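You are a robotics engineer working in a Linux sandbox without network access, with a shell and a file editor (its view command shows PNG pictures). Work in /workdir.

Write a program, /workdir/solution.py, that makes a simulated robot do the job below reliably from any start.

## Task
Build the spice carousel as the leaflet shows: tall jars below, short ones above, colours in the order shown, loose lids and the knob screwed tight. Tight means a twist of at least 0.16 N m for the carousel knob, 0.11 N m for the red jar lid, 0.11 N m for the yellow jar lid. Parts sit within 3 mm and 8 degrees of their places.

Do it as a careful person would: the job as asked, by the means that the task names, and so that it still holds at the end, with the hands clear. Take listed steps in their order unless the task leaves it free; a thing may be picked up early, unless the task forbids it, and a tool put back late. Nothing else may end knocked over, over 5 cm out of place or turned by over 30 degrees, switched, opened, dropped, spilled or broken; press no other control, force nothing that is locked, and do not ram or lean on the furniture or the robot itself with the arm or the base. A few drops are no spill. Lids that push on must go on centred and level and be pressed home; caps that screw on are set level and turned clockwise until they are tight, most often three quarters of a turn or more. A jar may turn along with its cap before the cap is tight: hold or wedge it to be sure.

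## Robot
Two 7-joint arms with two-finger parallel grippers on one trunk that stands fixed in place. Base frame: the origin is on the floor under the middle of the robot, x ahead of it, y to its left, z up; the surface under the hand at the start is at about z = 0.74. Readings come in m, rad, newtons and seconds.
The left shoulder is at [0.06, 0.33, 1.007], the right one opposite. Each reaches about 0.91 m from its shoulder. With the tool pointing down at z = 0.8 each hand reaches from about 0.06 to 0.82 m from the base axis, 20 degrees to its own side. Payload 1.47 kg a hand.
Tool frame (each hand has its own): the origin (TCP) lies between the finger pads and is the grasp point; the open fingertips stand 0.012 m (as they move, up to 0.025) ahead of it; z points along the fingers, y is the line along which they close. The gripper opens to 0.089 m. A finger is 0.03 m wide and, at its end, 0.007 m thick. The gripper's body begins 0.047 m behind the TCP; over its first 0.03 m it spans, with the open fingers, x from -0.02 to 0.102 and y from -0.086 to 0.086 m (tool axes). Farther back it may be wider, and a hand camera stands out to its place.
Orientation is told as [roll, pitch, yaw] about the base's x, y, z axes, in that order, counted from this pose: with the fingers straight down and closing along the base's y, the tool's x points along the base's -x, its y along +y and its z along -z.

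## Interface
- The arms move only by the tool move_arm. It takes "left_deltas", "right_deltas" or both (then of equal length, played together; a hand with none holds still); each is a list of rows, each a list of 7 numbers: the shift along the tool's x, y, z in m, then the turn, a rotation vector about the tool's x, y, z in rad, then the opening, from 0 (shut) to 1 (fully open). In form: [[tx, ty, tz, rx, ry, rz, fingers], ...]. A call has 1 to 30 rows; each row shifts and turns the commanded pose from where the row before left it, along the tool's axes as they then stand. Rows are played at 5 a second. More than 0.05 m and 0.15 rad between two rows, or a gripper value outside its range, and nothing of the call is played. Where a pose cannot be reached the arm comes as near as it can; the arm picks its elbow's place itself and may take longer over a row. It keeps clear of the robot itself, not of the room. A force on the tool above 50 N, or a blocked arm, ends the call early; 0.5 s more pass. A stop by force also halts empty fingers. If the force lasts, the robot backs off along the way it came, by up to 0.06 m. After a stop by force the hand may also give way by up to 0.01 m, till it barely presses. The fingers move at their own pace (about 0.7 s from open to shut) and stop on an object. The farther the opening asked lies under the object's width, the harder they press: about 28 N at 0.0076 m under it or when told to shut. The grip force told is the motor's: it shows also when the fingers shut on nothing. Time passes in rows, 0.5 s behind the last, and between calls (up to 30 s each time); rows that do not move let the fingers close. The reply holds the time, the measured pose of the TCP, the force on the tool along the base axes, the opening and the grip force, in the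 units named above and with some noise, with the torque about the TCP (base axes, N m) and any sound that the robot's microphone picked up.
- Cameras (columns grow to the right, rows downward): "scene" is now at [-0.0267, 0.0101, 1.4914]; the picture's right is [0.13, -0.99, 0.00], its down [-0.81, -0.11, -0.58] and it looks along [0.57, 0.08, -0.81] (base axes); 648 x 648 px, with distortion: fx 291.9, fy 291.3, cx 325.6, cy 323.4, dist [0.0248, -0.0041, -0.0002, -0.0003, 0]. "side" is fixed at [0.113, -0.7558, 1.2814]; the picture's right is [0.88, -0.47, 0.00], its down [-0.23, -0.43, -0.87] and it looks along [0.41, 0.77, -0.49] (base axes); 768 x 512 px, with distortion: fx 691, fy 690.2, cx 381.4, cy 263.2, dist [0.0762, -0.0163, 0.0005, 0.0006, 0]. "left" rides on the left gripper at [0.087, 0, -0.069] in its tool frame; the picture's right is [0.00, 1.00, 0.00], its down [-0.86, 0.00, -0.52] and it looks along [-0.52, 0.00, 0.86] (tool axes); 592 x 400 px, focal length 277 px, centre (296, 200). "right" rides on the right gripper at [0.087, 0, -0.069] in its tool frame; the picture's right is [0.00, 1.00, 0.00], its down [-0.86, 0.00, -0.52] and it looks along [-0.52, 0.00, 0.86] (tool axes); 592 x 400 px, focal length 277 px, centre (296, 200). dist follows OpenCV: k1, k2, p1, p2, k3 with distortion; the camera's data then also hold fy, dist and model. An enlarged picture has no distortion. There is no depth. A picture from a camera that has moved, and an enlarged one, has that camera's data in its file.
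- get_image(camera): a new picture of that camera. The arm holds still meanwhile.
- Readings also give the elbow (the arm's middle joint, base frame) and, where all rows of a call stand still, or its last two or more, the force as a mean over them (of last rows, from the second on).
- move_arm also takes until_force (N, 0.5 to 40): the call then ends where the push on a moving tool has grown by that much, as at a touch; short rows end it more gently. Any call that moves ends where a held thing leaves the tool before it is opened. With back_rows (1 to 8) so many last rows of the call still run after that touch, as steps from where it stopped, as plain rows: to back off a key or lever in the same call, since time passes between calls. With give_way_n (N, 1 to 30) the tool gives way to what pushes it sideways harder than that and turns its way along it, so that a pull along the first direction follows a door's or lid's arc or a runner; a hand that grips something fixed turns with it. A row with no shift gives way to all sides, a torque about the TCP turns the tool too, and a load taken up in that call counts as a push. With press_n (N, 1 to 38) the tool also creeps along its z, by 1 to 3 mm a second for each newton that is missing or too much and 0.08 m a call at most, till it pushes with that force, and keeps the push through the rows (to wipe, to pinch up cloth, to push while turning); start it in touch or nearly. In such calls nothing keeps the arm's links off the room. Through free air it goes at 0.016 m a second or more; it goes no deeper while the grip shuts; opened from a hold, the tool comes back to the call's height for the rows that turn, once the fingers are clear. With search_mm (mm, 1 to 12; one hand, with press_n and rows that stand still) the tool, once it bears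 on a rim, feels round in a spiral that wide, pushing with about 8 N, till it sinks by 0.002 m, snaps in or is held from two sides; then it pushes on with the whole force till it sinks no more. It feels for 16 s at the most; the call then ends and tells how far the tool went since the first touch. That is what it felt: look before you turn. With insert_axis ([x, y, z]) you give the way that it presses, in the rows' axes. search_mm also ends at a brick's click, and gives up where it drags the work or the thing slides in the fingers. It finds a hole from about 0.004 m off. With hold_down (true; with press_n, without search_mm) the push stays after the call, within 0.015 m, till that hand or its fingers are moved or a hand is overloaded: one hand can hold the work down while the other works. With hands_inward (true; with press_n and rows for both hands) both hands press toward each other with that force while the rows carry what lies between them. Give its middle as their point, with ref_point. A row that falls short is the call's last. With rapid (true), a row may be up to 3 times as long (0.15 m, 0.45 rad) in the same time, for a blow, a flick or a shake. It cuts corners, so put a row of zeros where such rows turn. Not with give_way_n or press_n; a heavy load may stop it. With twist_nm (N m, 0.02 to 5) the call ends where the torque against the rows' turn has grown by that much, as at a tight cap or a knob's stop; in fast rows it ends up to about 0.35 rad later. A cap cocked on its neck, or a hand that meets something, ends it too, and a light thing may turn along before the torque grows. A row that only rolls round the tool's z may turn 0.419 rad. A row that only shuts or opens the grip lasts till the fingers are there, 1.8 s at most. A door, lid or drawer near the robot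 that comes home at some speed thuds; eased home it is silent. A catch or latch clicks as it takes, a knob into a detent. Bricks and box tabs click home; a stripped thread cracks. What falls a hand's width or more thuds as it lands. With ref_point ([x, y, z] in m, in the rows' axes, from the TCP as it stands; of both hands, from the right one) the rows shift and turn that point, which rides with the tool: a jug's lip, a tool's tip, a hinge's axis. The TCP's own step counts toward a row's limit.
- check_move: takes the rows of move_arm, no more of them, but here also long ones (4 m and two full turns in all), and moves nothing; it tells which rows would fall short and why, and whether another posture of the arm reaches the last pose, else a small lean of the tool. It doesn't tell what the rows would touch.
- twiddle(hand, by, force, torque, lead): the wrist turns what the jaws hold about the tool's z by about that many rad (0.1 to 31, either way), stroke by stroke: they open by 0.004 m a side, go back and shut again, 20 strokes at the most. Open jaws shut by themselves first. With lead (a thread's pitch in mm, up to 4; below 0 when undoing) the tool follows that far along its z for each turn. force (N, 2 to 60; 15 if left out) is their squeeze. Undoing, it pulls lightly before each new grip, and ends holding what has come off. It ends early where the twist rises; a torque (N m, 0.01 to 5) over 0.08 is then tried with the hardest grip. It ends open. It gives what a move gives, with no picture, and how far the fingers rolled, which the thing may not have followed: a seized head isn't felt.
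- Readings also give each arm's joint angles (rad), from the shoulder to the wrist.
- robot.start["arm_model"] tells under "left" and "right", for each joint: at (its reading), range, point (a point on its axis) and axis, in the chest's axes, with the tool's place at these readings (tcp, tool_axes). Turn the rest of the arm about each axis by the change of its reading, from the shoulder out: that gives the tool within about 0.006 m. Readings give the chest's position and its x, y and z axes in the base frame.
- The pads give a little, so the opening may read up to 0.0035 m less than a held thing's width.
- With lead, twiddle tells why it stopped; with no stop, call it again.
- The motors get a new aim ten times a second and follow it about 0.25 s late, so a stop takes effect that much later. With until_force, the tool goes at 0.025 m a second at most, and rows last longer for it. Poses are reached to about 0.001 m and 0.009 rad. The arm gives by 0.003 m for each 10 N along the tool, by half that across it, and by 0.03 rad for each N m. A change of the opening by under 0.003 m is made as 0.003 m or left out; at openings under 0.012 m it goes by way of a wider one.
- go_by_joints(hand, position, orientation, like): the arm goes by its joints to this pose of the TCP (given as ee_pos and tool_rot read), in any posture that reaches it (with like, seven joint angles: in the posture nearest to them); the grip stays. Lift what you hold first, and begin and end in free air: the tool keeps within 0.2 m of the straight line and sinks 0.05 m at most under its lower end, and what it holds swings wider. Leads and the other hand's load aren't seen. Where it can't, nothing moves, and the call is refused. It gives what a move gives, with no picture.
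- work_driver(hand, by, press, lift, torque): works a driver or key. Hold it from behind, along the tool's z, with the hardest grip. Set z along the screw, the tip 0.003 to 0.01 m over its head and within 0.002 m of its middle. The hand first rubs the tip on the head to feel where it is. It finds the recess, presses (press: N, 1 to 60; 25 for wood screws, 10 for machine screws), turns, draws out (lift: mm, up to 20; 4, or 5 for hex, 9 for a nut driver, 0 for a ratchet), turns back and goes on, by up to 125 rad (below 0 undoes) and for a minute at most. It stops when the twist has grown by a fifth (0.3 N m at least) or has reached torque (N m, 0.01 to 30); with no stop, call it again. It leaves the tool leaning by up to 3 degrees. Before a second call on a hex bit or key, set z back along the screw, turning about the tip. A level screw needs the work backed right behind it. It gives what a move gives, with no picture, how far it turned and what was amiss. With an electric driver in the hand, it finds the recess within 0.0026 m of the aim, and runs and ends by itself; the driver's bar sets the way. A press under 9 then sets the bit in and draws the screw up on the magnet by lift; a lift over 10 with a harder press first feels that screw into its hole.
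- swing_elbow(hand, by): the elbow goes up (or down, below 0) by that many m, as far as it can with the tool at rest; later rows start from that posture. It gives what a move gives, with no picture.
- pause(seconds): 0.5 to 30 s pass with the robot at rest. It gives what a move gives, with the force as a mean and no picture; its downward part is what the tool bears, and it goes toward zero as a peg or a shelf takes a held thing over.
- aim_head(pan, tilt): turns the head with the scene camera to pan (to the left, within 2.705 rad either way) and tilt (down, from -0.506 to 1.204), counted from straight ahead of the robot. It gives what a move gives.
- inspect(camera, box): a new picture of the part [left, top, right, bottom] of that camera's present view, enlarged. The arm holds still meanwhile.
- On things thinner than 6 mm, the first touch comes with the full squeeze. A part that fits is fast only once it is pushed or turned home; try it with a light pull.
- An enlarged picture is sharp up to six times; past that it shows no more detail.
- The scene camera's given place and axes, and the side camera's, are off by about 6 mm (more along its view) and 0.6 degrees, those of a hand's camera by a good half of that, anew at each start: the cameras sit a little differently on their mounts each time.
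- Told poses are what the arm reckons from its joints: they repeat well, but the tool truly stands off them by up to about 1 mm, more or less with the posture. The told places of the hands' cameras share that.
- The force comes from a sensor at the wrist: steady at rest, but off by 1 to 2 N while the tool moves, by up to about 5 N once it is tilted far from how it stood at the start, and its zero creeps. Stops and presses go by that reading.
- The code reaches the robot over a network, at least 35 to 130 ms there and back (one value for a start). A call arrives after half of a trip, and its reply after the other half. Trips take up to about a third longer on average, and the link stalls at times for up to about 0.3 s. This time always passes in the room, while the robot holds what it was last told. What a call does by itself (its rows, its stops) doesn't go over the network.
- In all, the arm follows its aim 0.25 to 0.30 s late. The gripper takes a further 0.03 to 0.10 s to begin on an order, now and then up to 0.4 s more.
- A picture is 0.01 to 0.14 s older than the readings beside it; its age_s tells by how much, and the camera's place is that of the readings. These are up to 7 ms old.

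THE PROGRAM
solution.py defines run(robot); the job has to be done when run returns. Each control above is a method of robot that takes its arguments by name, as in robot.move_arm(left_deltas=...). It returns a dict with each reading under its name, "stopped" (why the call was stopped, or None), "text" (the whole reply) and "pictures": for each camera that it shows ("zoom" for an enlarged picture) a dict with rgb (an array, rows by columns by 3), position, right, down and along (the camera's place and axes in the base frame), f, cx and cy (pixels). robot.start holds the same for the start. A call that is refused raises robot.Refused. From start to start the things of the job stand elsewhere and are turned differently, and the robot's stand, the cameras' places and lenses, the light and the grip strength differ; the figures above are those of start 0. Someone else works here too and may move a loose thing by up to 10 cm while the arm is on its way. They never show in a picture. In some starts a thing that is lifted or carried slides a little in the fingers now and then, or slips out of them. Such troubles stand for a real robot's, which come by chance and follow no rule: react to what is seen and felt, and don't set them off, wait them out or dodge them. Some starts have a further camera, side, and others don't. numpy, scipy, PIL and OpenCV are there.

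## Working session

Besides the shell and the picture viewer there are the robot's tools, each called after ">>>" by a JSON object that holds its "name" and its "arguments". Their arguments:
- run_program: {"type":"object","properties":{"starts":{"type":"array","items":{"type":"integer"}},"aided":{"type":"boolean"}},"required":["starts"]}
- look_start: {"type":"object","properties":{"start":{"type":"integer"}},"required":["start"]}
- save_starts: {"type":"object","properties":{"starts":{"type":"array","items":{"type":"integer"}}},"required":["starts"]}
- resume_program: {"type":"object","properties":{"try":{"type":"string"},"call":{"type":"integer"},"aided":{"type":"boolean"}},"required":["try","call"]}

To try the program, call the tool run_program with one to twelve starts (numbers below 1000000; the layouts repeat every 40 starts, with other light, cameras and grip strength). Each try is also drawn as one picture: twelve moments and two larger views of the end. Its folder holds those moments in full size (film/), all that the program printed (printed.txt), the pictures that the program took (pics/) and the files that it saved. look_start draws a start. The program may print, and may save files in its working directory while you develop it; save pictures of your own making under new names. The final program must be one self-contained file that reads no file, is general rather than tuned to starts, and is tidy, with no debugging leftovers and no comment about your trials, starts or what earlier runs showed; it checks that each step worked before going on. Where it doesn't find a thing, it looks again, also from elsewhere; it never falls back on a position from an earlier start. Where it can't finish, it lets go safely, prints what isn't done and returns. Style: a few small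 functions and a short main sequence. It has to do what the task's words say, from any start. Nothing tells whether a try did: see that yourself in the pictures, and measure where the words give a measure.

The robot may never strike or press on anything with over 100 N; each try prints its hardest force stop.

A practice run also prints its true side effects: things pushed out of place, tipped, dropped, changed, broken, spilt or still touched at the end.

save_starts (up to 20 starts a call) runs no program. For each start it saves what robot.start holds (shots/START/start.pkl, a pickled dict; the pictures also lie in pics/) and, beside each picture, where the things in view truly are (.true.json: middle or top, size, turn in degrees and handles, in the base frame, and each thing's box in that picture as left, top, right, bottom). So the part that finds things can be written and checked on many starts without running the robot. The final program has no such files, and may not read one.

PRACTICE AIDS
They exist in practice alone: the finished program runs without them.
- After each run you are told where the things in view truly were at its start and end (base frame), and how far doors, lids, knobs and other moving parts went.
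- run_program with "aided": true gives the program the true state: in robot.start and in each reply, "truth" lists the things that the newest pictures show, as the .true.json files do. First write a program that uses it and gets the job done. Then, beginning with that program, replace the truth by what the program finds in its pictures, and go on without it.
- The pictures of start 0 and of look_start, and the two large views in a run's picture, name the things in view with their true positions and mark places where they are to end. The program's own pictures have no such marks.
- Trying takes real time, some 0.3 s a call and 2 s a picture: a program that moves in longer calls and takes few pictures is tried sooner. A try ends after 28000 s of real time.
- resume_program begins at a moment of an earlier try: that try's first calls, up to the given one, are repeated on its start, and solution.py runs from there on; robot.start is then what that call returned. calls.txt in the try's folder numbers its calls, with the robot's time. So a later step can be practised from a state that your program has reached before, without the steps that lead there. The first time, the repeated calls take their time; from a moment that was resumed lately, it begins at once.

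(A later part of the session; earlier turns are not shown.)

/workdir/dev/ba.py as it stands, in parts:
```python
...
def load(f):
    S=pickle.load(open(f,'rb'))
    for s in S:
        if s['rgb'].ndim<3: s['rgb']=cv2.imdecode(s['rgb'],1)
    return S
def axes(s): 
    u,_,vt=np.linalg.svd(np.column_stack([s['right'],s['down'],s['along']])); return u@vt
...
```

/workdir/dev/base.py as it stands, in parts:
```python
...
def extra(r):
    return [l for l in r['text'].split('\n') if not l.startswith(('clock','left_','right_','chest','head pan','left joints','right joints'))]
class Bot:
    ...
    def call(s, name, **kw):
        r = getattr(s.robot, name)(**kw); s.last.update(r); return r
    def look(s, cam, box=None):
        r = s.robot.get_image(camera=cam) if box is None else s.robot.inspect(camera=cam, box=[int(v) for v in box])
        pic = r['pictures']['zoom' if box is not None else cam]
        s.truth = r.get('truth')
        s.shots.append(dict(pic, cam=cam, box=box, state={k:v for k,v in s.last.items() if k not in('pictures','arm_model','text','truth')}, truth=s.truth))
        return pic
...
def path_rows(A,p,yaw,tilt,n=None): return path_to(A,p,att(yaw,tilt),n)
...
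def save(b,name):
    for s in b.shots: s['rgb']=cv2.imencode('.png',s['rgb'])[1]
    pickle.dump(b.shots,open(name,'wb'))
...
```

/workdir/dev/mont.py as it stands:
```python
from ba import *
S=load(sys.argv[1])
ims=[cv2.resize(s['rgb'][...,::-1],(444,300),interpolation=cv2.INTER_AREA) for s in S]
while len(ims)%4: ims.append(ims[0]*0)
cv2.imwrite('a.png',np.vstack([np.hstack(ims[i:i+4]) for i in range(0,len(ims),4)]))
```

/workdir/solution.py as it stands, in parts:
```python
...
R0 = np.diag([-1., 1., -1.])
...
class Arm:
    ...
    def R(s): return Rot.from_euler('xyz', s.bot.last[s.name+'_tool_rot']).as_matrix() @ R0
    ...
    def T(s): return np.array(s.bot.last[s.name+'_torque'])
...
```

View /workdir/start0/pics/000_scene.png

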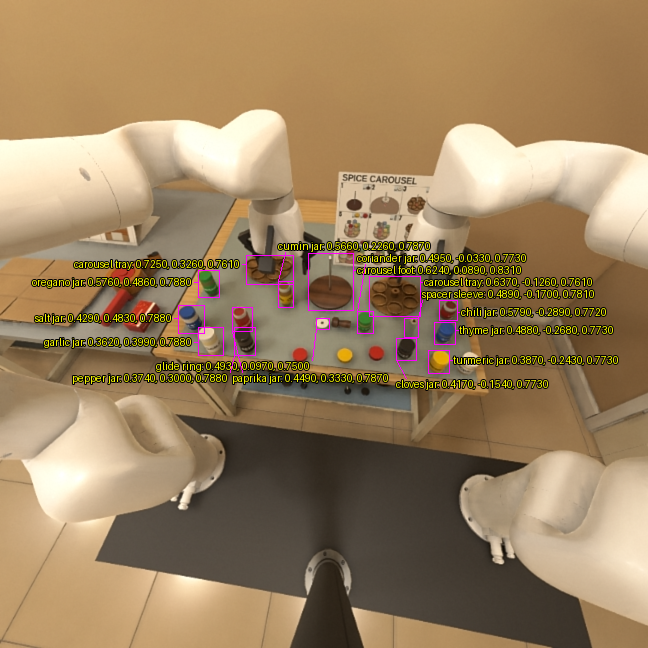

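View /workdir/dev/a.png

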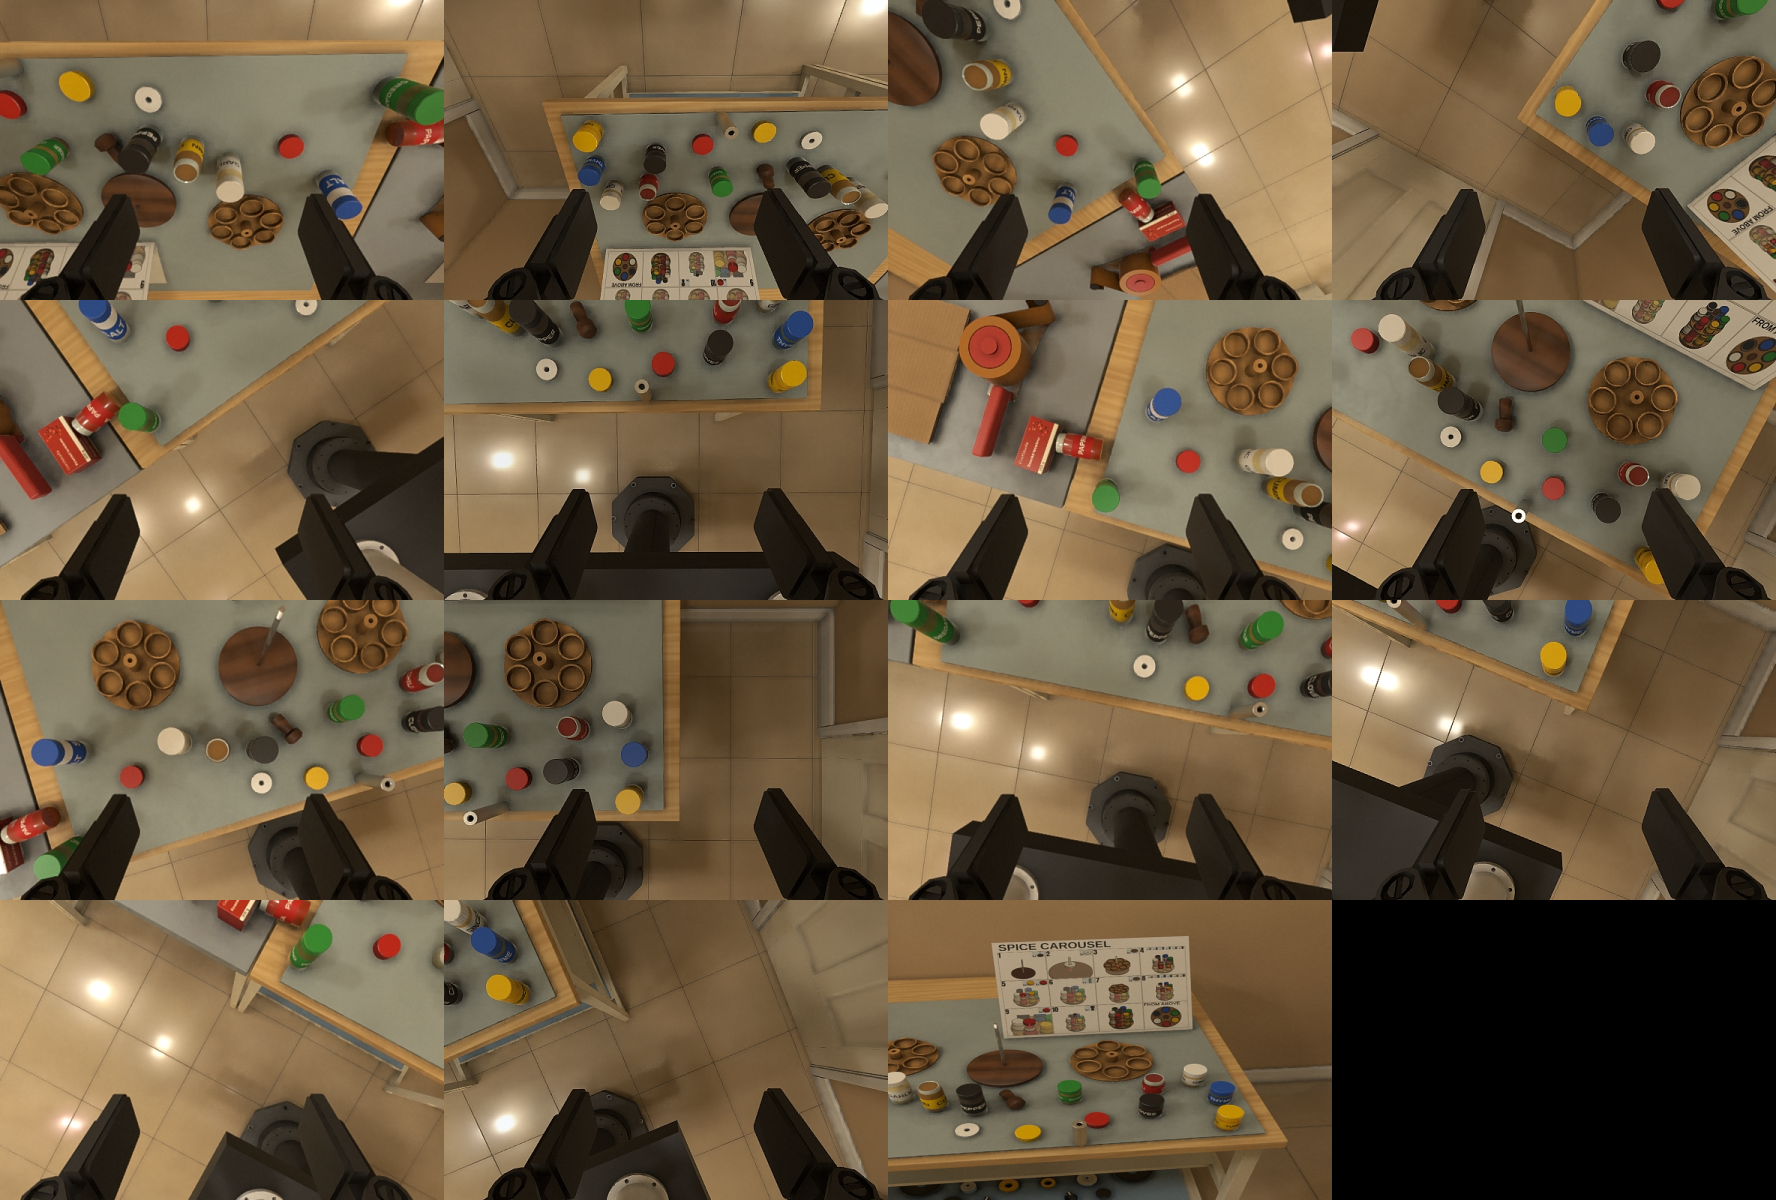

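```bash
cd /workdir; cat > dev/e10.py <<'E'
def run(robot):
    np.set_printoptions(suppress=True,linewidth=170,precision=4)
    b=Bot(robot); L,Rr=b.left,b.right
    def both(x,y,yl,t):
        pl=[x,y+0.04,1.05]; pr=[x,-y+0.04,1.05]; yr=-yl
        n=max(len(path_rows(L,pl,yl,t)),len(path_rows(Rr,pr,yr,t)))
        r=b.call('move_arm',left_deltas=path_rows(L,pl,yl,t,n)+[[0,0,0,0,0,0,1]]*2,right_deltas=path_rows(Rr,pr,yr,t,n)+[[0,0,0,0,0,0,1]]*2)
        if extra(r) or r['stopped']: print(r['stopped'],extra(r))
        b.look('left'); b.look('right')
    b.look('left'); b.look('right')
    for q in [(0.50,0.30,-2.2,0.2),(0.56,0.36,-1.3,0.55),(0.60,0.17,-0.2,0.55),(0.44,0.17,0,0.55),(0.45,0.42,0.1,0.55),(0.60,0.38,1.0,0.55)]: both(*q)
    save(b,'survey.pkl')
E
cat dev/base.py dev/e10.py > solution.py
```

```text
(no output)
```

>>> {"name": "run_program", "arguments": {"starts": [0,3,13,36,24,29,31,33,34,4,14,16]}}

```text
start 0: the program ran to its end; ended at 16 s after 20 calls; force stops 0; side effects: none; picture: runs/028_start0/film.png
truly, at the start (base frame, m): carousel foot middle [0.624, 0.089, 0.831], turned -89.0 degrees; glide ring middle [0.493, 0.097, 0.75], turned -4.0 degrees; spacer sleeve middle [0.489, -0.17, 0.781], turned -43.0 degrees; carousel tray middle [0.725, 0.326, 0.761], turned 62.0 degrees; paprika jar middle [0.449, 0.333, 0.787], turned 84.0 degrees; cumin jar middle [0.566, 0.226, 0.787], turned -80.0 degrees; oregano jar middle [0.576, 0.486, 0.788], turned -152.0 degrees; salt jar middle [0.429, 0.483, 0.788], turned -24.0 degrees; pepper jar middle [0.374, 0.3, 0.788], turned -123.0 degrees; garlic jar middle [0.362, 0.399, 0.788], turned -132.0 degrees; carousel tray middle [0.637, -0.126, 0.761], turned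 -89.0 degrees; chili jar middle [0.579, -0.289, 0.772], turned -140.0 degrees; turmeric jar middle [0.387, -0.243, 0.773], turned -52.0 degrees; coriander jar middle [0.495, -0.033, 0.773], turned -116.0 degrees; thyme jar middle [0.488, -0.268, 0.773], turned -148.0 degrees; cloves jar middle [0.417, -0.154, 0.773], turned 133.0 degrees
truly, at the end (base frame, m): carousel foot middle [0.624, 0.089, 0.831], turned -89.0 degrees; glide ring middle [0.493, 0.097, 0.75], turned -4.0 degrees; spacer sleeve middle [0.489, -0.17, 0.781], turned -43.0 degrees; carousel tray middle [0.725, 0.326, 0.761], turned 62.0 degrees; paprika jar middle [0.449, 0.333, 0.787], turned 84.0 degrees; cumin jar middle [0.566, 0.226, 0.787], turned -80.0 degrees; oregano jar middle [0.576, 0.486, 0.788], turned -152.0 degrees; salt jar middle [0.429, 0.483, 0.788], turned -24.0 degrees; pepper jar middle [0.374, 0.3, 0.788], turned -123.0 degrees; garlic jar middle [0.362, 0.399, 0.788], turned -132.0 degrees; carousel tray middle [0.637, -0.126, 0.761], turned -89.0 degrees; chili jar middle [0.579, -0.289, 0.772], turned -140.0 degrees; turmeric jar middle [0.387, -0.243, 0.773], turned -52.0 degrees; coriander jar middle [0.495, -0.033, 0.773], turned -116.0 degrees; thyme jar middle [0.488, -0.268, 0.773], turned -148.0 degrees; cloves jar middle [0.417, -0.154, 0.773], turned 133.0 degrees

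start 3: the program ran to its end; ended at 16 s after 20 calls; force stops 0; side effects: none; picture: runs/028_start3/film.png
truly, at the start (base frame, m): carousel foot middle [0.61, 0.053, 0.831], turned -90.0 degrees; glide ring middle [0.479, 0.234, 0.75], turned -96.0 degrees; spacer sleeve middle [0.596, 0.184, 0.781], turned 90.0 degrees; carousel tray middle [0.636, 0.355, 0.761], turned -16.0 degrees; paprika jar middle [0.489, 0.363, 0.787], turned -77.0 degrees; cumin jar middle [0.48, 0.173, 0.787], turned 95.0 degrees; oregano jar middle [0.368, 0.322, 0.788], turned -42.0 degrees; salt jar middle [0.673, 0.196, 0.788], turned -30.0 degrees; pepper jar middle [0.361, 0.203, 0.788], turned -79.0 degrees; garlic jar middle [0.432, 0.541, 0.778], turned 63.0 degrees; carousel tray middle [0.618, -0.176, 0.761], turned -84.0 degrees; chili jar middle [0.48, -0.147, 0.772], turned 95.0 degrees; turmeric jar middle [0.377, -0.362, 0.773], turned 105.0 degrees; coriander jar middle [0.48, -0.067, 0.773], turned -117.0 degrees; thyme jar middle [0.488, -0.4, 0.771], turned -121.0 degrees; cloves jar middle [0.38, -0.188, 0.773], turned 59.0 degrees
truly, at the end (base frame, m): carousel foot middle [0.61, 0.053, 0.831], turned -90.0 degrees; glide ring middle [0.479, 0.234, 0.75], turned -96.0 degrees; spacer sleeve middle [0.596, 0.184, 0.781], turned 90.0 degrees; carousel tray middle [0.636, 0.355, 0.761], turned -16.0 degrees; paprika jar middle [0.489, 0.363, 0.787], turned -77.0 degrees; cumin jar middle [0.48, 0.173, 0.787], turned 95.0 degrees; oregano jar middle [0.368, 0.322, 0.788], turned -42.0 degrees; salt jar middle [0.673, 0.196, 0.788], turned -30.0 degrees; pepper jar middle [0.361, 0.203, 0.788], turned -79.0 degrees; garlic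 jar middle [0.432, 0.541, 0.778], turned 63.0 degrees; carousel tray middle [0.618, -0.176, 0.761], turned -84.0 degrees; chili jar middle [0.48, -0.147, 0.772], turned 95.0 degrees; turmeric jar middle [0.377, -0.362, 0.773], turned 105.0 degrees; coriander jar middle [0.48, -0.067, 0.773], turned -117.0 degrees; thyme jar middle [0.488, -0.4, 0.771], turned -121.0 degrees; cloves jar middle [0.38, -0.188, 0.773], turned 59.0 degrees

start 13: the program ran to its end; ended at 16 s after 20 calls; force stops 0; side effects: none; picture: runs/028_start13/film.png
truly, at the start (base frame, m): carousel foot middle [0.772, -0.043, 0.831], turned -91.0 degrees; glide ring middle [0.522, 0.081, 0.75], turned -166.0 degrees; spacer sleeve middle [0.592, -0.138, 0.781], turned -17.0 degrees; carousel tray middle [0.866, 0.188, 0.761], turned -8.0 degrees; paprika jar middle [0.661, 0.338, 0.787], turned 126.0 degrees; cumin jar middle [0.644, 0.08, 0.787], turned 94.0 degrees; oregano jar middle [0.581, 0.446, 0.779], turned 37.0 degrees; salt jar middle [0.543, 0.279, 0.788], turned -164.0 degrees; pepper jar middle [0.748, 0.353, 0.788], turned -56.0 degrees; garlic jar middle [0.537, 0.177, 0.788], turned -105.0 degrees; carousel tray middle [0.778, -0.258, 0.761], turned -91.0 degrees; chili jar middle [0.629, -0.192, 0.772], turned -94.0 degrees; turmeric jar middle [0.539, -0.393, 0.773], turned -33.0 degrees; coriander jar middle [0.702, -0.422, 0.773], turned 129.0 degrees; thyme jar middle [0.636, -0.4, 0.773], turned 94.0 degrees; cloves jar middle [0.558, -0.279, 0.773], turned 131.0 degrees
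truly, at the end (base frame, m): carousel foot middle [0.772, -0.043, 0.831], turned -91.0 degrees; glide ring middle [0.522, 0.081, 0.75], turned -166.0 degrees; spacer sleeve middle [0.592, -0.138, 0.781], turned -17.0 degrees; carousel tray middle [0.866, 0.188, 0.761], turned -8.0 degrees; paprika jar middle [0.661, 0.338, 0.787], turned 126.0 degrees; cumin jar middle [0.644, 0.08, 0.787], turned 94.0 degrees; oregano jar middle [0.581, 0.446, 0.779], turned 37.0 degrees; salt jar middle [0.543, 0.279, 0.788], turned -164.0 degrees; pepper jar middle [0.748, 0.353, 0.788], turned -56.0 degrees; garlic jar middle [0.537, 0.177, 0.788], turned -105.0 degrees; carousel tray middle [0.778, -0.258, 0.761], turned -91.0 degrees; chili jar middle [0.629, -0.192, 0.772], turned -94.0 degrees; turmeric jar middle [0.539, -0.393, 0.773], turned -33.0 degrees; coriander jar middle [0.702, -0.422, 0.773], turned 129.0 degrees; thyme jar middle [0.636, -0.4, 0.773], turned 94.0 degrees; cloves jar middle [0.558, -0.279, 0.773], turned 131.0 degrees

start 36: the program ran to its end; ended at 17 s after 20 calls; force stops 0; side effects: none; picture: runs/028_start36/film.png
truly, at the start (base frame, m): carousel foot middle [0.71, 0.003, 0.831], turned -90.0 degrees; glide ring middle [0.517, 0.065, 0.75], turned 41.0 degrees; spacer sleeve middle [0.464, -0.25, 0.781], turned -3.0 degrees; carousel tray middle [0.759, 0.202, 0.761], turned 165.0 degrees; paprika jar middle [0.704, 0.365, 0.787], turned 127.0 degrees; cumin jar middle [0.592, 0.186, 0.787], turned 75.0 degrees; oregano jar middle [0.555, 0.501, 0.78], turned -74.0 degrees; salt jar middle [0.466, 0.369, 0.788], turned -14.0 degrees; pepper jar middle [0.5, 0.163, 0.788], turned 132.0 degrees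; garlic jar middle [0.5, 0.243, 0.788], turned 132.0 degrees; carousel tray middle [0.72, -0.212, 0.761], turned -90.0 degrees; chili jar middle [0.496, -0.163, 0.772], turned -68.0 degrees; turmeric jar middle [0.469, -0.335, 0.773], turned 26.0 degrees; coriander jar middle [0.539, -0.012, 0.773], turned 30.0 degrees; thyme jar middle [0.579, -0.306, 0.773], turned 18.0 degrees; cloves jar middle [0.586, -0.228, 0.773], turned 65.0 degrees
truly, at the end (base frame, m): carousel foot middle [0.71, 0.003, 0.831], turned -90.0 degrees; glide ring middle [0.517, 0.065, 0.75], turned 41.0 degrees; spacer sleeve middle [0.464, -0.25, 0.781], turned -3.0 degrees; carousel tray middle [0.759, 0.202, 0.761], turned 165.0 degrees; paprika jar middle [0.704, 0.365, 0.787], turned 127.0 degrees; cumin jar middle [0.592, 0.186, 0.787], turned 75.0 degrees; oregano jar middle [0.555, 0.501, 0.78], turned -74.0 degrees; salt jar middle [0.466, 0.369, 0.788], turned -14.0 degrees; pepper jar middle [0.5, 0.163, 0.788], turned 132.0 degrees; garlic jar middle [0.5, 0.243, 0.788], turned 132.0 degrees; carousel tray middle [0.72, -0.212, 0.761], turned -90.0 degrees; chili jar middle [0.496, -0.163, 0.772], turned -68.0 degrees; turmeric jar middle [0.469, -0.335, 0.773], turned 26.0 degrees; coriander jar middle [0.539, -0.012, 0.773], turned 30.0 degrees; thyme jar middle [0.579, -0.306, 0.773], turned 18.0 degrees; cloves jar middle [0.586, -0.228, 0.773], turned 65.0 degrees

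start 24: the program ran to its end; ended at 17 s after 20 calls; force stops 0; side effects: none; picture: runs/028_start24/film.png
truly, at the start (base frame, m): carousel foot middle [0.735, 0.112, 0.831], turned -90.0 degrees; glide ring middle [0.593, 0.231, 0.75], turned -113.0 degrees; spacer sleeve middle [0.829, -0.082, 0.781], turned -81.0 degrees; carousel tray middle [0.746, 0.315, 0.761], turned -177.0 degrees; paprika jar middle [0.614, 0.367, 0.787], turned 163.0 degrees; cumin jar middle [0.526, 0.095, 0.787], turned 72.0 degrees; oregano jar middle [0.667, 0.449, 0.788], turned 84.0 degrees; salt jar middle [0.546, 0.527, 0.788], turned 89.0 degrees; pepper jar middle [0.644, 0.619, 0.761], turned 176.0 degrees; garlic jar middle [0.533, 0.363, 0.788], turned -30.0 degrees; carousel tray middle [0.759, -0.22, 0.761], turned -171.0 degrees; chili jar middle [0.607, -0.089, 0.772], turned 95.0 degrees; turmeric jar middle [0.488, -0.235, 0.773], turned 113.0 degrees; coriander jar middle [0.544, 0.022, 0.773], turned -133.0 degrees; thyme jar middle [0.619, -0.295, 0.773], turned 56.0 degrees; cloves jar middle [0.485, -0.132, 0.773], turned -136.0 degrees
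truly, at the end (base frame, m): carousel foot middle [0.735, 0.112, 0.831], turned -90.0 degrees; glide ring middle [0.593, 0.231, 0.75], turned -113.0 degrees; spacer sleeve middle [0.829, -0.082, 0.781], turned -81.0 degrees; carousel tray middle [0.746, 0.315, 0.761], turned -177.0 degrees; paprika jar middle [0.614, 0.367, 0.787], turned 163.0 degrees; cumin jar middle [0.526, 0.095, 0.787], turned 72.0 degrees; oregano jar middle [0.667, 0.449, 0.788], turned 84.0 degrees; salt jar middle [0.546, 0.527, 0.788], turned 89.0 degrees; pepper jar middle [0.644, 0.619, 0.761], turned 176.0 degrees; garlic jar middle [0.533, 0.363, 0.788], turned -30.0 degrees; carousel tray middle [0.759, -0.22, 0.761], turned -171.0 degrees; chili jar middle [0.607, -0.089, 0.772], turned 95.0 degrees; turmeric jar middle [0.488, -0.235, 0.773], turned 113.0 degrees; coriander jar middle [0.544, 0.022, 0.773], turned -133.0 degrees; thyme jar middle [0.619, -0.295, 0.773], turned 56.0 degrees; cloves jar middle [0.485, -0.132, 0.773], turned -136.0 degrees

start 29: the program ran to its end; ended at 16 s after 20 calls; force stops 0; side effects: none; picture: runs/028_start29/film.png
truly, at the start (base frame, m): carousel foot middle [0.693, -0.004, 0.831], turned -90.0 degrees; glide ring middle [0.536, 0.069, 0.75], turned 106.0 degrees; spacer sleeve middle [0.711, -0.342, 0.781], turned -159.0 degrees; carousel tray middle [0.785, 0.219, 0.761], turned -56.0 degrees; paprika jar middle [0.606, 0.135, 0.787], turned -159.0 degrees; cumin jar middle [0.568, 0.208, 0.787], turned -42.0 degrees; oregano jar middle [0.567, 0.501, 0.761], turned 164.0 degrees; salt jar middle [0.527, 0.363, 0.788], turned 6.0 degrees; pepper jar middle [0.474, 0.101, 0.788], turned -81.0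 degrees; garlic jar middle [0.441, 0.262, 0.788], turned 65.0 degrees; carousel tray middle [0.702, -0.219, 0.761], turned -90.0 degrees; chili jar middle [0.57, -0.197, 0.772], turned -146.0 degrees; turmeric jar middle [0.655, -0.376, 0.773], turned 92.0 degrees; coriander jar middle [0.562, -0.123, 0.773], turned -117.0 degrees; thyme jar middle [0.508, -0.451, 0.771], turned 36.0 degrees; cloves jar middle [0.465, -0.208, 0.773], turned 9.0 degrees
truly, at the end (base frame, m): carousel foot middle [0.693, -0.004, 0.831], turned -90.0 degrees; glide ring middle [0.536, 0.069, 0.75], turned 106.0 degrees; spacer sleeve middle [0.711, -0.342, 0.781], turned -159.0 degrees; carousel tray middle [0.785, 0.219, 0.761], turned -56.0 degrees; paprika jar middle [0.606, 0.135, 0.787], turned -159.0 degrees; cumin jar middle [0.568, 0.208, 0.787], turned -42.0 degrees; oregano jar middle [0.567, 0.501, 0.761], turned 164.0 degrees; salt jar middle [0.527, 0.363, 0.788], turned 6.0 degrees; pepper jar middle [0.474, 0.101, 0.788], turned -81.0 degrees; garlic jar middle [0.441, 0.262, 0.788], turned 65.0 degrees; carousel tray middle [0.702, -0.219, 0.761], turned -90.0 degrees; chili jar middle [0.57, -0.197, 0.772], turned -146.0 degrees; turmeric jar middle [0.655, -0.376, 0.773], turned 92.0 degrees; coriander jar middle [0.562, -0.123, 0.773], turned -117.0 degrees; thyme jar middle [0.508, -0.451, 0.771], turned 36.0 degrees; cloves jar middle [0.465, -0.208, 0.773], turned 9.0 degrees

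start 31: the program ran to its end; ended at 17 s after 20 calls; force stops 0; side effects: none; picture: runs/028_start31/film.png
truly, at the start (base frame, m): carousel foot middle [0.671, 0.001, 0.831], turned -91.0 degrees; glide ring middle [0.542, 0.043, 0.75], turned -91.0 degrees; spacer sleeve middle [0.557, -0.311, 0.781], turned 119.0 degrees; carousel tray middle [0.745, 0.199, 0.761], turned -5.0 degrees; paprika jar middle [0.451, 0.241, 0.787], turned 26.0 degrees; cumin jar middle [0.545, 0.317, 0.787], turned -35.0 degrees; oregano jar middle [0.653, 0.391, 0.788], turned -142.0 degrees; salt jar middle [0.461, 0.365, 0.788], turned -136.0 degrees; pepper jar middle [0.577, 0.513, 0.761], turned -6.0 degrees; garlic jar middle [0.54, 0.19, 0.788], turned 178.0 degrees; carousel tray middle [0.679, -0.214, 0.761], turned -91.0 degrees; chili jar middle [0.568, -0.368, 0.772], turned -99.0 degrees; turmeric jar middle [0.534, -0.237, 0.773], turned -138.0 degrees; coriander jar middle [0.54, -0.117, 0.773], turned -118.0 degrees; thyme jar middle [0.646, -0.344, 0.773], turned 118.0 degrees; cloves jar middle [0.417, -0.24, 0.773], turned -106.0 degrees
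truly, at the end (base frame, m): carousel foot middle [0.671, 0.001, 0.831], turned -91.0 degrees; glide ring middle [0.542, 0.043, 0.75], turned -91.0 degrees; spacer sleeve middle [0.557, -0.311, 0.781], turned 119.0 degrees; carousel tray middle [0.745, 0.199, 0.761], turned -5.0 degrees; paprika jar middle [0.451, 0.241, 0.787], turned 26.0 degrees; cumin jar middle [0.545, 0.317, 0.787], turned -35.0 degrees; oregano jar middle [0.653, 0.391, 0.788], turned -142.0 degrees; salt jar middle [0.461, 0.365, 0.788], turned -136.0 degrees; pepper jar middle [0.577, 0.513, 0.761], turned -6.0 degrees; garlic jar middle [0.54, 0.19, 0.788], turned 178.0 degrees; carousel tray middle [0.679, -0.214, 0.761], turned -91.0 degrees; chili jar middle [0.568, -0.368, 0.772], turned -99.0 degrees; turmeric jar middle [0.534, -0.237, 0.773], turned -138.0 degrees; coriander jar middle [0.54, -0.117, 0.773], turned -118.0 degrees; thyme jar middle [0.646, -0.344, 0.773], turned 118.0 degrees; cloves jar middle [0.417, -0.24, 0.773], turned -106.0 degrees

start 33: the program ran to its end; ended at 17 s after 20 calls; force stops 0; side effects: none; picture: runs/028_start33/film.png
truly, at the start (base frame, m): carousel foot middle [0.63, 0.041, 0.831], turned -91.0 degrees; glide ring middle [0.492, 0.056, 0.75], turned -57.0 degrees; spacer sleeve middle [0.436, 0.023, 0.781], turned 177.0 degrees; carousel tray middle [0.678, 0.281, 0.761], turned 18.0 degrees; paprika jar middle [0.493, 0.383, 0.787], turned 154.0 degrees; cumin jar middle [0.502, 0.164, 0.787], turned 94.0 degrees; oregano jar middle [0.501, 0.233, 0.788], turned 74.0 degrees; salt jar middle [0.4, 0.387, 0.788], turned 165.0 degrees; pepper jar middle [0.533, 0.54, 0.761], turned 175.0 degrees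; garlic jar middle [0.386, 0.296, 0.788], turned -37.0 degrees; carousel tray middle [0.636, -0.174, 0.761], turned -91.0 degrees; chili jar middle [0.497, -0.156, 0.772], turned 94.0 degrees; turmeric jar middle [0.567, -0.368, 0.773], turned -172.0 degrees; coriander jar middle [0.478, -0.063, 0.773], turned 97.0 degrees; thyme jar middle [0.437, -0.365, 0.773], turned -30.0 degrees; cloves jar middle [0.416, -0.195, 0.773], turned 131.0 degrees
truly, at the end (base frame, m): carousel foot middle [0.63, 0.041, 0.831], turned -91.0 degrees; glide ring middle [0.492, 0.056, 0.75], turned -57.0 degrees; spacer sleeve middle [0.436, 0.023, 0.781], turned 177.0 degrees; carousel tray middle [0.678, 0.281, 0.761], turned 18.0 degrees; paprika jar middle [0.493, 0.383, 0.787], turned 154.0 degrees; cumin jar middle [0.502, 0.164, 0.787], turned 94.0 degrees; oregano jar middle [0.501, 0.233, 0.788], turned 74.0 degrees; salt jar middle [0.4, 0.387, 0.788], turned 165.0 degrees; pepper jar middle [0.533, 0.54, 0.761], turned 175.0 degrees; garlic jar middle [0.386, 0.296, 0.788], turned -37.0 degrees; carousel tray middle [0.636, -0.174, 0.761], turned -91.0 degrees; chili jar middle [0.497, -0.156, 0.772], turned 94.0 degrees; turmeric jar middle [0.567, -0.368, 0.773], turned -172.0 degrees; coriander jar middle [0.478, -0.063, 0.773], turned 97.0 degrees; thyme jar middle [0.437, -0.365, 0.773], turned -30.0 degrees; cloves jar middle [0.416, -0.195, 0.773], turned 131.0 degrees

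start 34: the program ran to its end; ended at 16 s after 20 calls; force stops 0; side effects: none; picture: runs/028_start34/film.png
truly, at the start (base frame, m): carousel foot middle [0.774, 0.093, 0.831], turned -89.0 degrees; glide ring middle [0.558, 0.15, 0.75], turned 130.0 degrees; spacer sleeve middle [0.509, -0.036, 0.781], turned 115.0 degrees; carousel tray middle [0.845, 0.316, 0.761], turned -159.0 degrees; paprika jar middle [0.61, 0.588, 0.761], turned 7.0 degrees; cumin jar middle [0.643, 0.211, 0.787], turned 96.0 degrees; oregano jar middle [0.546, 0.516, 0.788], turned 86.0 degrees; salt jar middle [0.717, 0.468, 0.788], turned 173.0 degrees; pepper jar middle [0.622, 0.141, 0.788], turned 4.0 degrees; garlic jar middle [0.677, 0.276, 0.788], turned -159.0 degrees; carousel tray middle [0.786, -0.122, 0.761], turned -89.0 degrees; chili jar middle [0.66, -0.184, 0.772], turned -101.0 degrees; turmeric jar middle [0.533, -0.288, 0.773], turned -135.0 degrees; coriander jar middle [0.645, -0.029, 0.773], turned -116.0 degrees; thyme jar middle [0.613, -0.297, 0.773], turned 169.0 degrees; cloves jar middle [0.584, -0.166, 0.773], turned -55.0 degrees
truly, at the end (base frame, m): carousel foot middle [0.774, 0.093, 0.831], turned -89.0 degrees; glide ring middle [0.558, 0.15, 0.75], turned 130.0 degrees; spacer sleeve middle [0.509, -0.036, 0.781], turned 115.0 degrees; carousel tray middle [0.845, 0.316, 0.761], turned -159.0 degrees; paprika jar middle [0.61, 0.588, 0.761], turned 7.0 degrees; cumin jar middle [0.643, 0.211, 0.787], turned 96.0 degrees; oregano jar middle [0.546, 0.516, 0.788], turned 86.0 degrees; salt jar middle [0.717, 0.468, 0.788], turned 173.0 degrees; pepper jar middle [0.622, 0.141, 0.788], turned 4.0 degrees;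 garlic jar middle [0.677, 0.276, 0.788], turned -159.0 degrees; carousel tray middle [0.786, -0.122, 0.761], turned -89.0 degrees; chili jar middle [0.66, -0.184, 0.772], turned -101.0 degrees; turmeric jar middle [0.533, -0.288, 0.773], turned -135.0 degrees; coriander jar middle [0.645, -0.029, 0.773], turned -116.0 degrees; thyme jar middle [0.613, -0.297, 0.773], turned 169.0 degrees; cloves jar middle [0.584, -0.166, 0.773], turned -55.0 degrees

start 4: the program ran to its end; ended at 16 s after 20 calls; force stops 0; side effects: none; picture: runs/028_start4/film.png
truly, at the start (base frame, m): carousel foot middle [0.746, -0.034, 0.831], turned -28.0 degrees; glide ring middle [0.504, 0.125, 0.75], turned -57.0 degrees; spacer sleeve middle [0.556, -0.084, 0.781], turned 126.0 degrees; carousel tray middle [0.78, 0.264, 0.761], turned -8.0 degrees; paprika jar middle [0.497, 0.23, 0.787], turned -74.0 degrees; cumin jar middle [0.559, 0.247, 0.787], turned 3.0 degrees; oregano jar middle [0.487, 0.308, 0.788], turned 114.0 degrees; salt jar middle [0.63, 0.355, 0.788], turned -110.0 degrees; pepper jar middle [0.621, 0.183, 0.788], turned -173.0 degrees; garlic jar middle [0.773, 0.12, 0.788], turned 51.0 degrees; carousel tray middle [0.731, -0.246, 0.761], turned -91.0 degrees; chili jar middle [0.611, -0.477, 0.77], turned -166.0 degrees; turmeric jar middle [0.495, -0.41, 0.773], turned -115.0 degrees; coriander jar middle [0.626, 0.113, 0.773], turned 110.0 degrees; thyme jar middle [0.639, -0.383, 0.773], turned -111.0 degrees; cloves jar middle [0.51, -0.266, 0.773], turned 131.0 degrees
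truly, at the end (base frame, m): carousel foot middle [0.746, -0.034, 0.831], turned -28.0 degrees; glide ring middle [0.504, 0.125, 0.75], turned -57.0 degrees; spacer sleeve middle [0.556, -0.084, 0.781], turned 126.0 degrees; carousel tray middle [0.78, 0.264, 0.761], turned -8.0 degrees; paprika jar middle [0.497, 0.23, 0.787], turned -74.0 degrees; cumin jar middle [0.559, 0.247, 0.787], turned 3.0 degrees; oregano jar middle [0.487, 0.308, 0.788], turned 114.0 degrees; salt jar middle [0.63, 0.355, 0.788], turned -110.0 degrees; pepper jar middle [0.621, 0.183, 0.788], turned -173.0 degrees; garlic jar middle [0.773, 0.12, 0.788], turned 51.0 degrees; carousel tray middle [0.731, -0.246, 0.761], turned -91.0 degrees; chili jar middle [0.611, -0.477, 0.77], turned -166.0 degrees; turmeric jar middle [0.495, -0.41, 0.773], turned -115.0 degrees; coriander jar middle [0.626, 0.113, 0.773], turned 110.0 degrees; thyme jar middle [0.639, -0.383, 0.773], turned -111.0 degrees; cloves jar middle [0.51, -0.266, 0.773], turned 131.0 degrees

start 14: the program ran to its end; ended at 16 s after 20 calls; force stops 0; side effects: none; picture: runs/028_start14/film.png
truly, at the start (base frame, m): carousel foot middle [0.802, 0.099, 0.831], turned -157.0 degrees; glide ring middle [0.652, 0.106, 0.75], turned -91.0 degrees; spacer sleeve middle [0.559, -0.277, 0.781], turned 167.0 degrees; carousel tray middle [0.858, 0.345, 0.761], turned -114.0 degrees; paprika jar middle [0.596, 0.12, 0.787], turned -99.0 degrees; cumin jar middle [0.559, 0.486, 0.787], turned -43.0 degrees; oregano jar middle [0.624, 0.492, 0.788], turned -91.0 degrees; salt jar middle [0.528, 0.389, 0.788], turned 33.0 degrees; pepper jar middle [0.572, 0.007, 0.788], turned 27.0 degrees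; garlic jar middle [0.7, 0.443, 0.788], turned -171.0 degrees; carousel tray middle [0.788, -0.116, 0.761], turned 98.0 degrees; chili jar middle [0.739, -0.314, 0.772], turned -108.0 degrees; turmeric jar middle [0.638, -0.213, 0.773], turned 73.0 degrees; coriander jar middle [0.65, -0.054, 0.773], turned -118.0 degrees; thyme jar middle [0.664, -0.393, 0.77], turned 96.0 degrees; cloves jar middle [0.546, -0.203, 0.773], turned -29.0 degrees
truly, at the end (base frame, m): carousel foot middle [0.802, 0.099, 0.831], turned -157.0 degrees; glide ring middle [0.652, 0.106, 0.75], turned -91.0 degrees; spacer sleeve middle [0.559, -0.277, 0.781], turned 167.0 degrees; carousel tray middle [0.858, 0.345, 0.761], turned -114.0 degrees; paprika jar middle [0.596, 0.12, 0.787], turned -99.0 degrees; cumin jar middle [0.559, 0.486, 0.787], turned -43.0 degrees; oregano jar middle [0.624, 0.492, 0.788], turned -91.0 degrees; salt jar middle [0.528, 0.389, 0.788], turned 33.0 degrees; pepper jar middle [0.572, 0.007, 0.788], turned 27.0 degrees; garlic jar middle [0.7, 0.443, 0.788], turned -171.0 degrees; carousel tray middle [0.788, -0.116, 0.761], turned 98.0 degrees; chili jar middle [0.739, -0.314, 0.772], turned -108.0 degrees; turmeric jar middle [0.638, -0.213, 0.773], turned 73.0 degrees; coriander jar middle [0.65, -0.054, 0.773], turned -118.0 degrees; thyme jar middle [0.664, -0.393, 0.77], turned 96.0 degrees; cloves jar middle [0.546, -0.203, 0.773], turned -29.0 degrees

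start 16: the program crashed; ended at 0 s after 3 calls; force stops 0; side effects: none; picture: runs/028_start16/film.png
truly, at the start (base frame, m): carousel foot middle [0.635, -0.051, 0.831], turned -91.0 degrees; glide ring middle [0.506, -0.008, 0.75], turned -91.0 degrees; spacer sleeve middle [0.501, 0.161, 0.781], turned -57.0 degrees; carousel tray middle [0.716, 0.192, 0.761], turned 179.0 degrees; paprika jar middle [0.613, 0.329, 0.787], turned -166.0 degrees; cumin jar middle [0.508, 0.072, 0.787], turned 94.0 degrees; oregano jar middle [0.454, 0.389, 0.788], turned -4.0 degrees; salt jar middle [0.46, 0.325, 0.788], turned 177.0 degrees; pepper jar middle [0.429, 0.114, 0.788], turned 131.0 degrees; garlic jar middle [0.575, 0.162, 0.788], turned 158.0 degrees; carousel tray middle [0.64, -0.266, 0.761], turned -91.0 degrees; chili jar middle [0.486, -0.23, 0.772], turned 63.0 degrees; turmeric jar middle [0.45, -0.494, 0.772], turned 180.0 degrees; coriander jar middle [0.639, -0.39, 0.773], turned -173.0 degrees; thyme jar middle [0.531, -0.406, 0.773], turned 178.0 degrees; cloves jar middle [0.395, -0.287, 0.773], turned 113.0 degrees
truly, at the end (base frame, m): carousel foot middle [0.635, -0.051, 0.831], turned -91.0 degrees; glide ring middle [0.506, -0.008, 0.75], turned -91.0 degrees; spacer sleeve middle [0.501, 0.161, 0.781], turned -57.0 degrees; carousel tray middle [0.716, 0.192, 0.761], turned 179.0 degrees; paprika jar middle [0.613, 0.329, 0.787], turned -166.0 degrees; cumin jar middle [0.508, 0.072, 0.787], turned 94.0 degrees; oregano jar middle [0.454, 0.389, 0.788], turned -4.0 degrees; salt jar middle [0.46, 0.325, 0.788], turned 177.0 degrees; pepper jar middle [0.429, 0.114, 0.788], turned 131.0 degrees; garlic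 jar middle [0.575, 0.162, 0.788], turned 158.0 degrees; carousel tray middle [0.64, -0.266, 0.761], turned -91.0 degrees; chili jar middle [0.486, -0.23, 0.772], turned 63.0 degrees; turmeric jar middle [0.45, -0.494, 0.772], turned 180.0 degrees; coriander jar middle [0.639, -0.39, 0.773], turned -173.0 degrees; thyme jar middle [0.531, -0.406, 0.773], turned 178.0 degrees; cloves jar middle [0.395, -0.287, 0.773], turned 113.0 degrees
Traceback (most recent call last):
  File "solution.py", line 135, in run
    for q in [(0.50,0.30,-2.2,0.2),(0.56,0.36,-1.3,0.55),(0.60,0.17,-0.2,0.55),(0.44,0.17,0,0.55),(0.45,0.42,0.1,0.55),(0.60,0.38,1.0,0.55)]: both(*q)
                                                                                                                                              ~~~~^^^^
  File "solution.py", line 131, in both
    r=b.call('move_arm',left_deltas=path_rows(L,pl,yl,t,n)+[[0,0,0,0,0,0,1]]*2,right_deltas=path_rows(Rr,pr,yr,t,n)+[[0,0,0,0,0,0,1]]*2)
  File "solution.py", line 48, in call
    r = getattr(s.robot, name)(**kw); s.last.update(r); return r
Refused: the rows must be a list of 1 to 30 entries
```

```bash
cd /workdir
cd dev; cat > t.py <<'E'
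from ba import *
np.set_printoptions(suppress=True,linewidth=170,precision=2)
for st in (0,13):
  S=load(f'../runs/028_start{st}/survey.pkl')
  for s in S:
    c=s['cam']; p=np.array(s['state'][c+'_ee_pos']); R=Rot.from_euler('xyz',s['state'][c+'_tool_rot']).as_matrix()@R0
    print(c[0],(R.T@(s['position']-p)*1000),Rot.from_matrix((R@CAMR).T@axes(s)).as_rotvec()*1000, s['f'], s.get('age_s'))
print(S[0].keys())
E
python3 t.py | awk 'NR<=14 || NR>26'; python3 mont.py ../runs/028_start13/survey.pkl
```

```text
l [ 87.3  -0.2 -68.9] [ 0.34 -1.57  1.35] 277.0 0.046
r [ 86.    0.2 -69. ] [1.11 0.3  1.76] 277.0 0.043
l [ 87.52   0.29 -68.4 ] [ 0.31 -0.01  1.75] 277.0 0.024
r [ 86.13   0.36 -69.14] [ 0.16 -0.11  1.31] 277.0 0.054
l [ 86.29   0.9  -68.91] [0.81 1.99 1.27] 277.0 0.035
r [ 86.61   0.67 -68.76] [-0.62 -0.97  1.25] 277.0 0.022
l [ 85.87   0.44 -69.42] [-0.11 -0.08  0.27] 277.0 0.035
r [ 87.34   0.19 -68.8 ] [-1.48  0.85  0.96] 277.0 0.033
l [ 85.88   0.56 -69.1 ] [-1.1   0.21  0.39] 277.0 0.049
r [ 87.18   0.02 -68.75] [-0.1   0.81  0.43] 277.0 0.036
l [ 85.87   0.38 -69.43] [-1.07  0.28  0.57] 277.0 0.051
r [ 87.1   -0.16 -68.5 ] [-0.69  0.61  1.44] 277.0 0.038
l [ 85.91  -0.37 -69.2 ] [-1.49 -0.54  2.19] 277.0 0.053
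r [ 87.21  -0.51 -68.7 ] [0.7  0.79 1.68] 277.0 0.04
l [ 86.23   1.01 -68.78] [-0.39 -1.04  0.65] 277.0 0.089
r [ 85.77  -0.55 -69.87] [-0.62  1.06 -0.75] 277.0 0.07
dict_keys(['position', 'right', 'down', 'along', 'f', 'cx', 'cy', 'age_s', 'rgb', 'cam', 'box', 'state', 'truth'])
```

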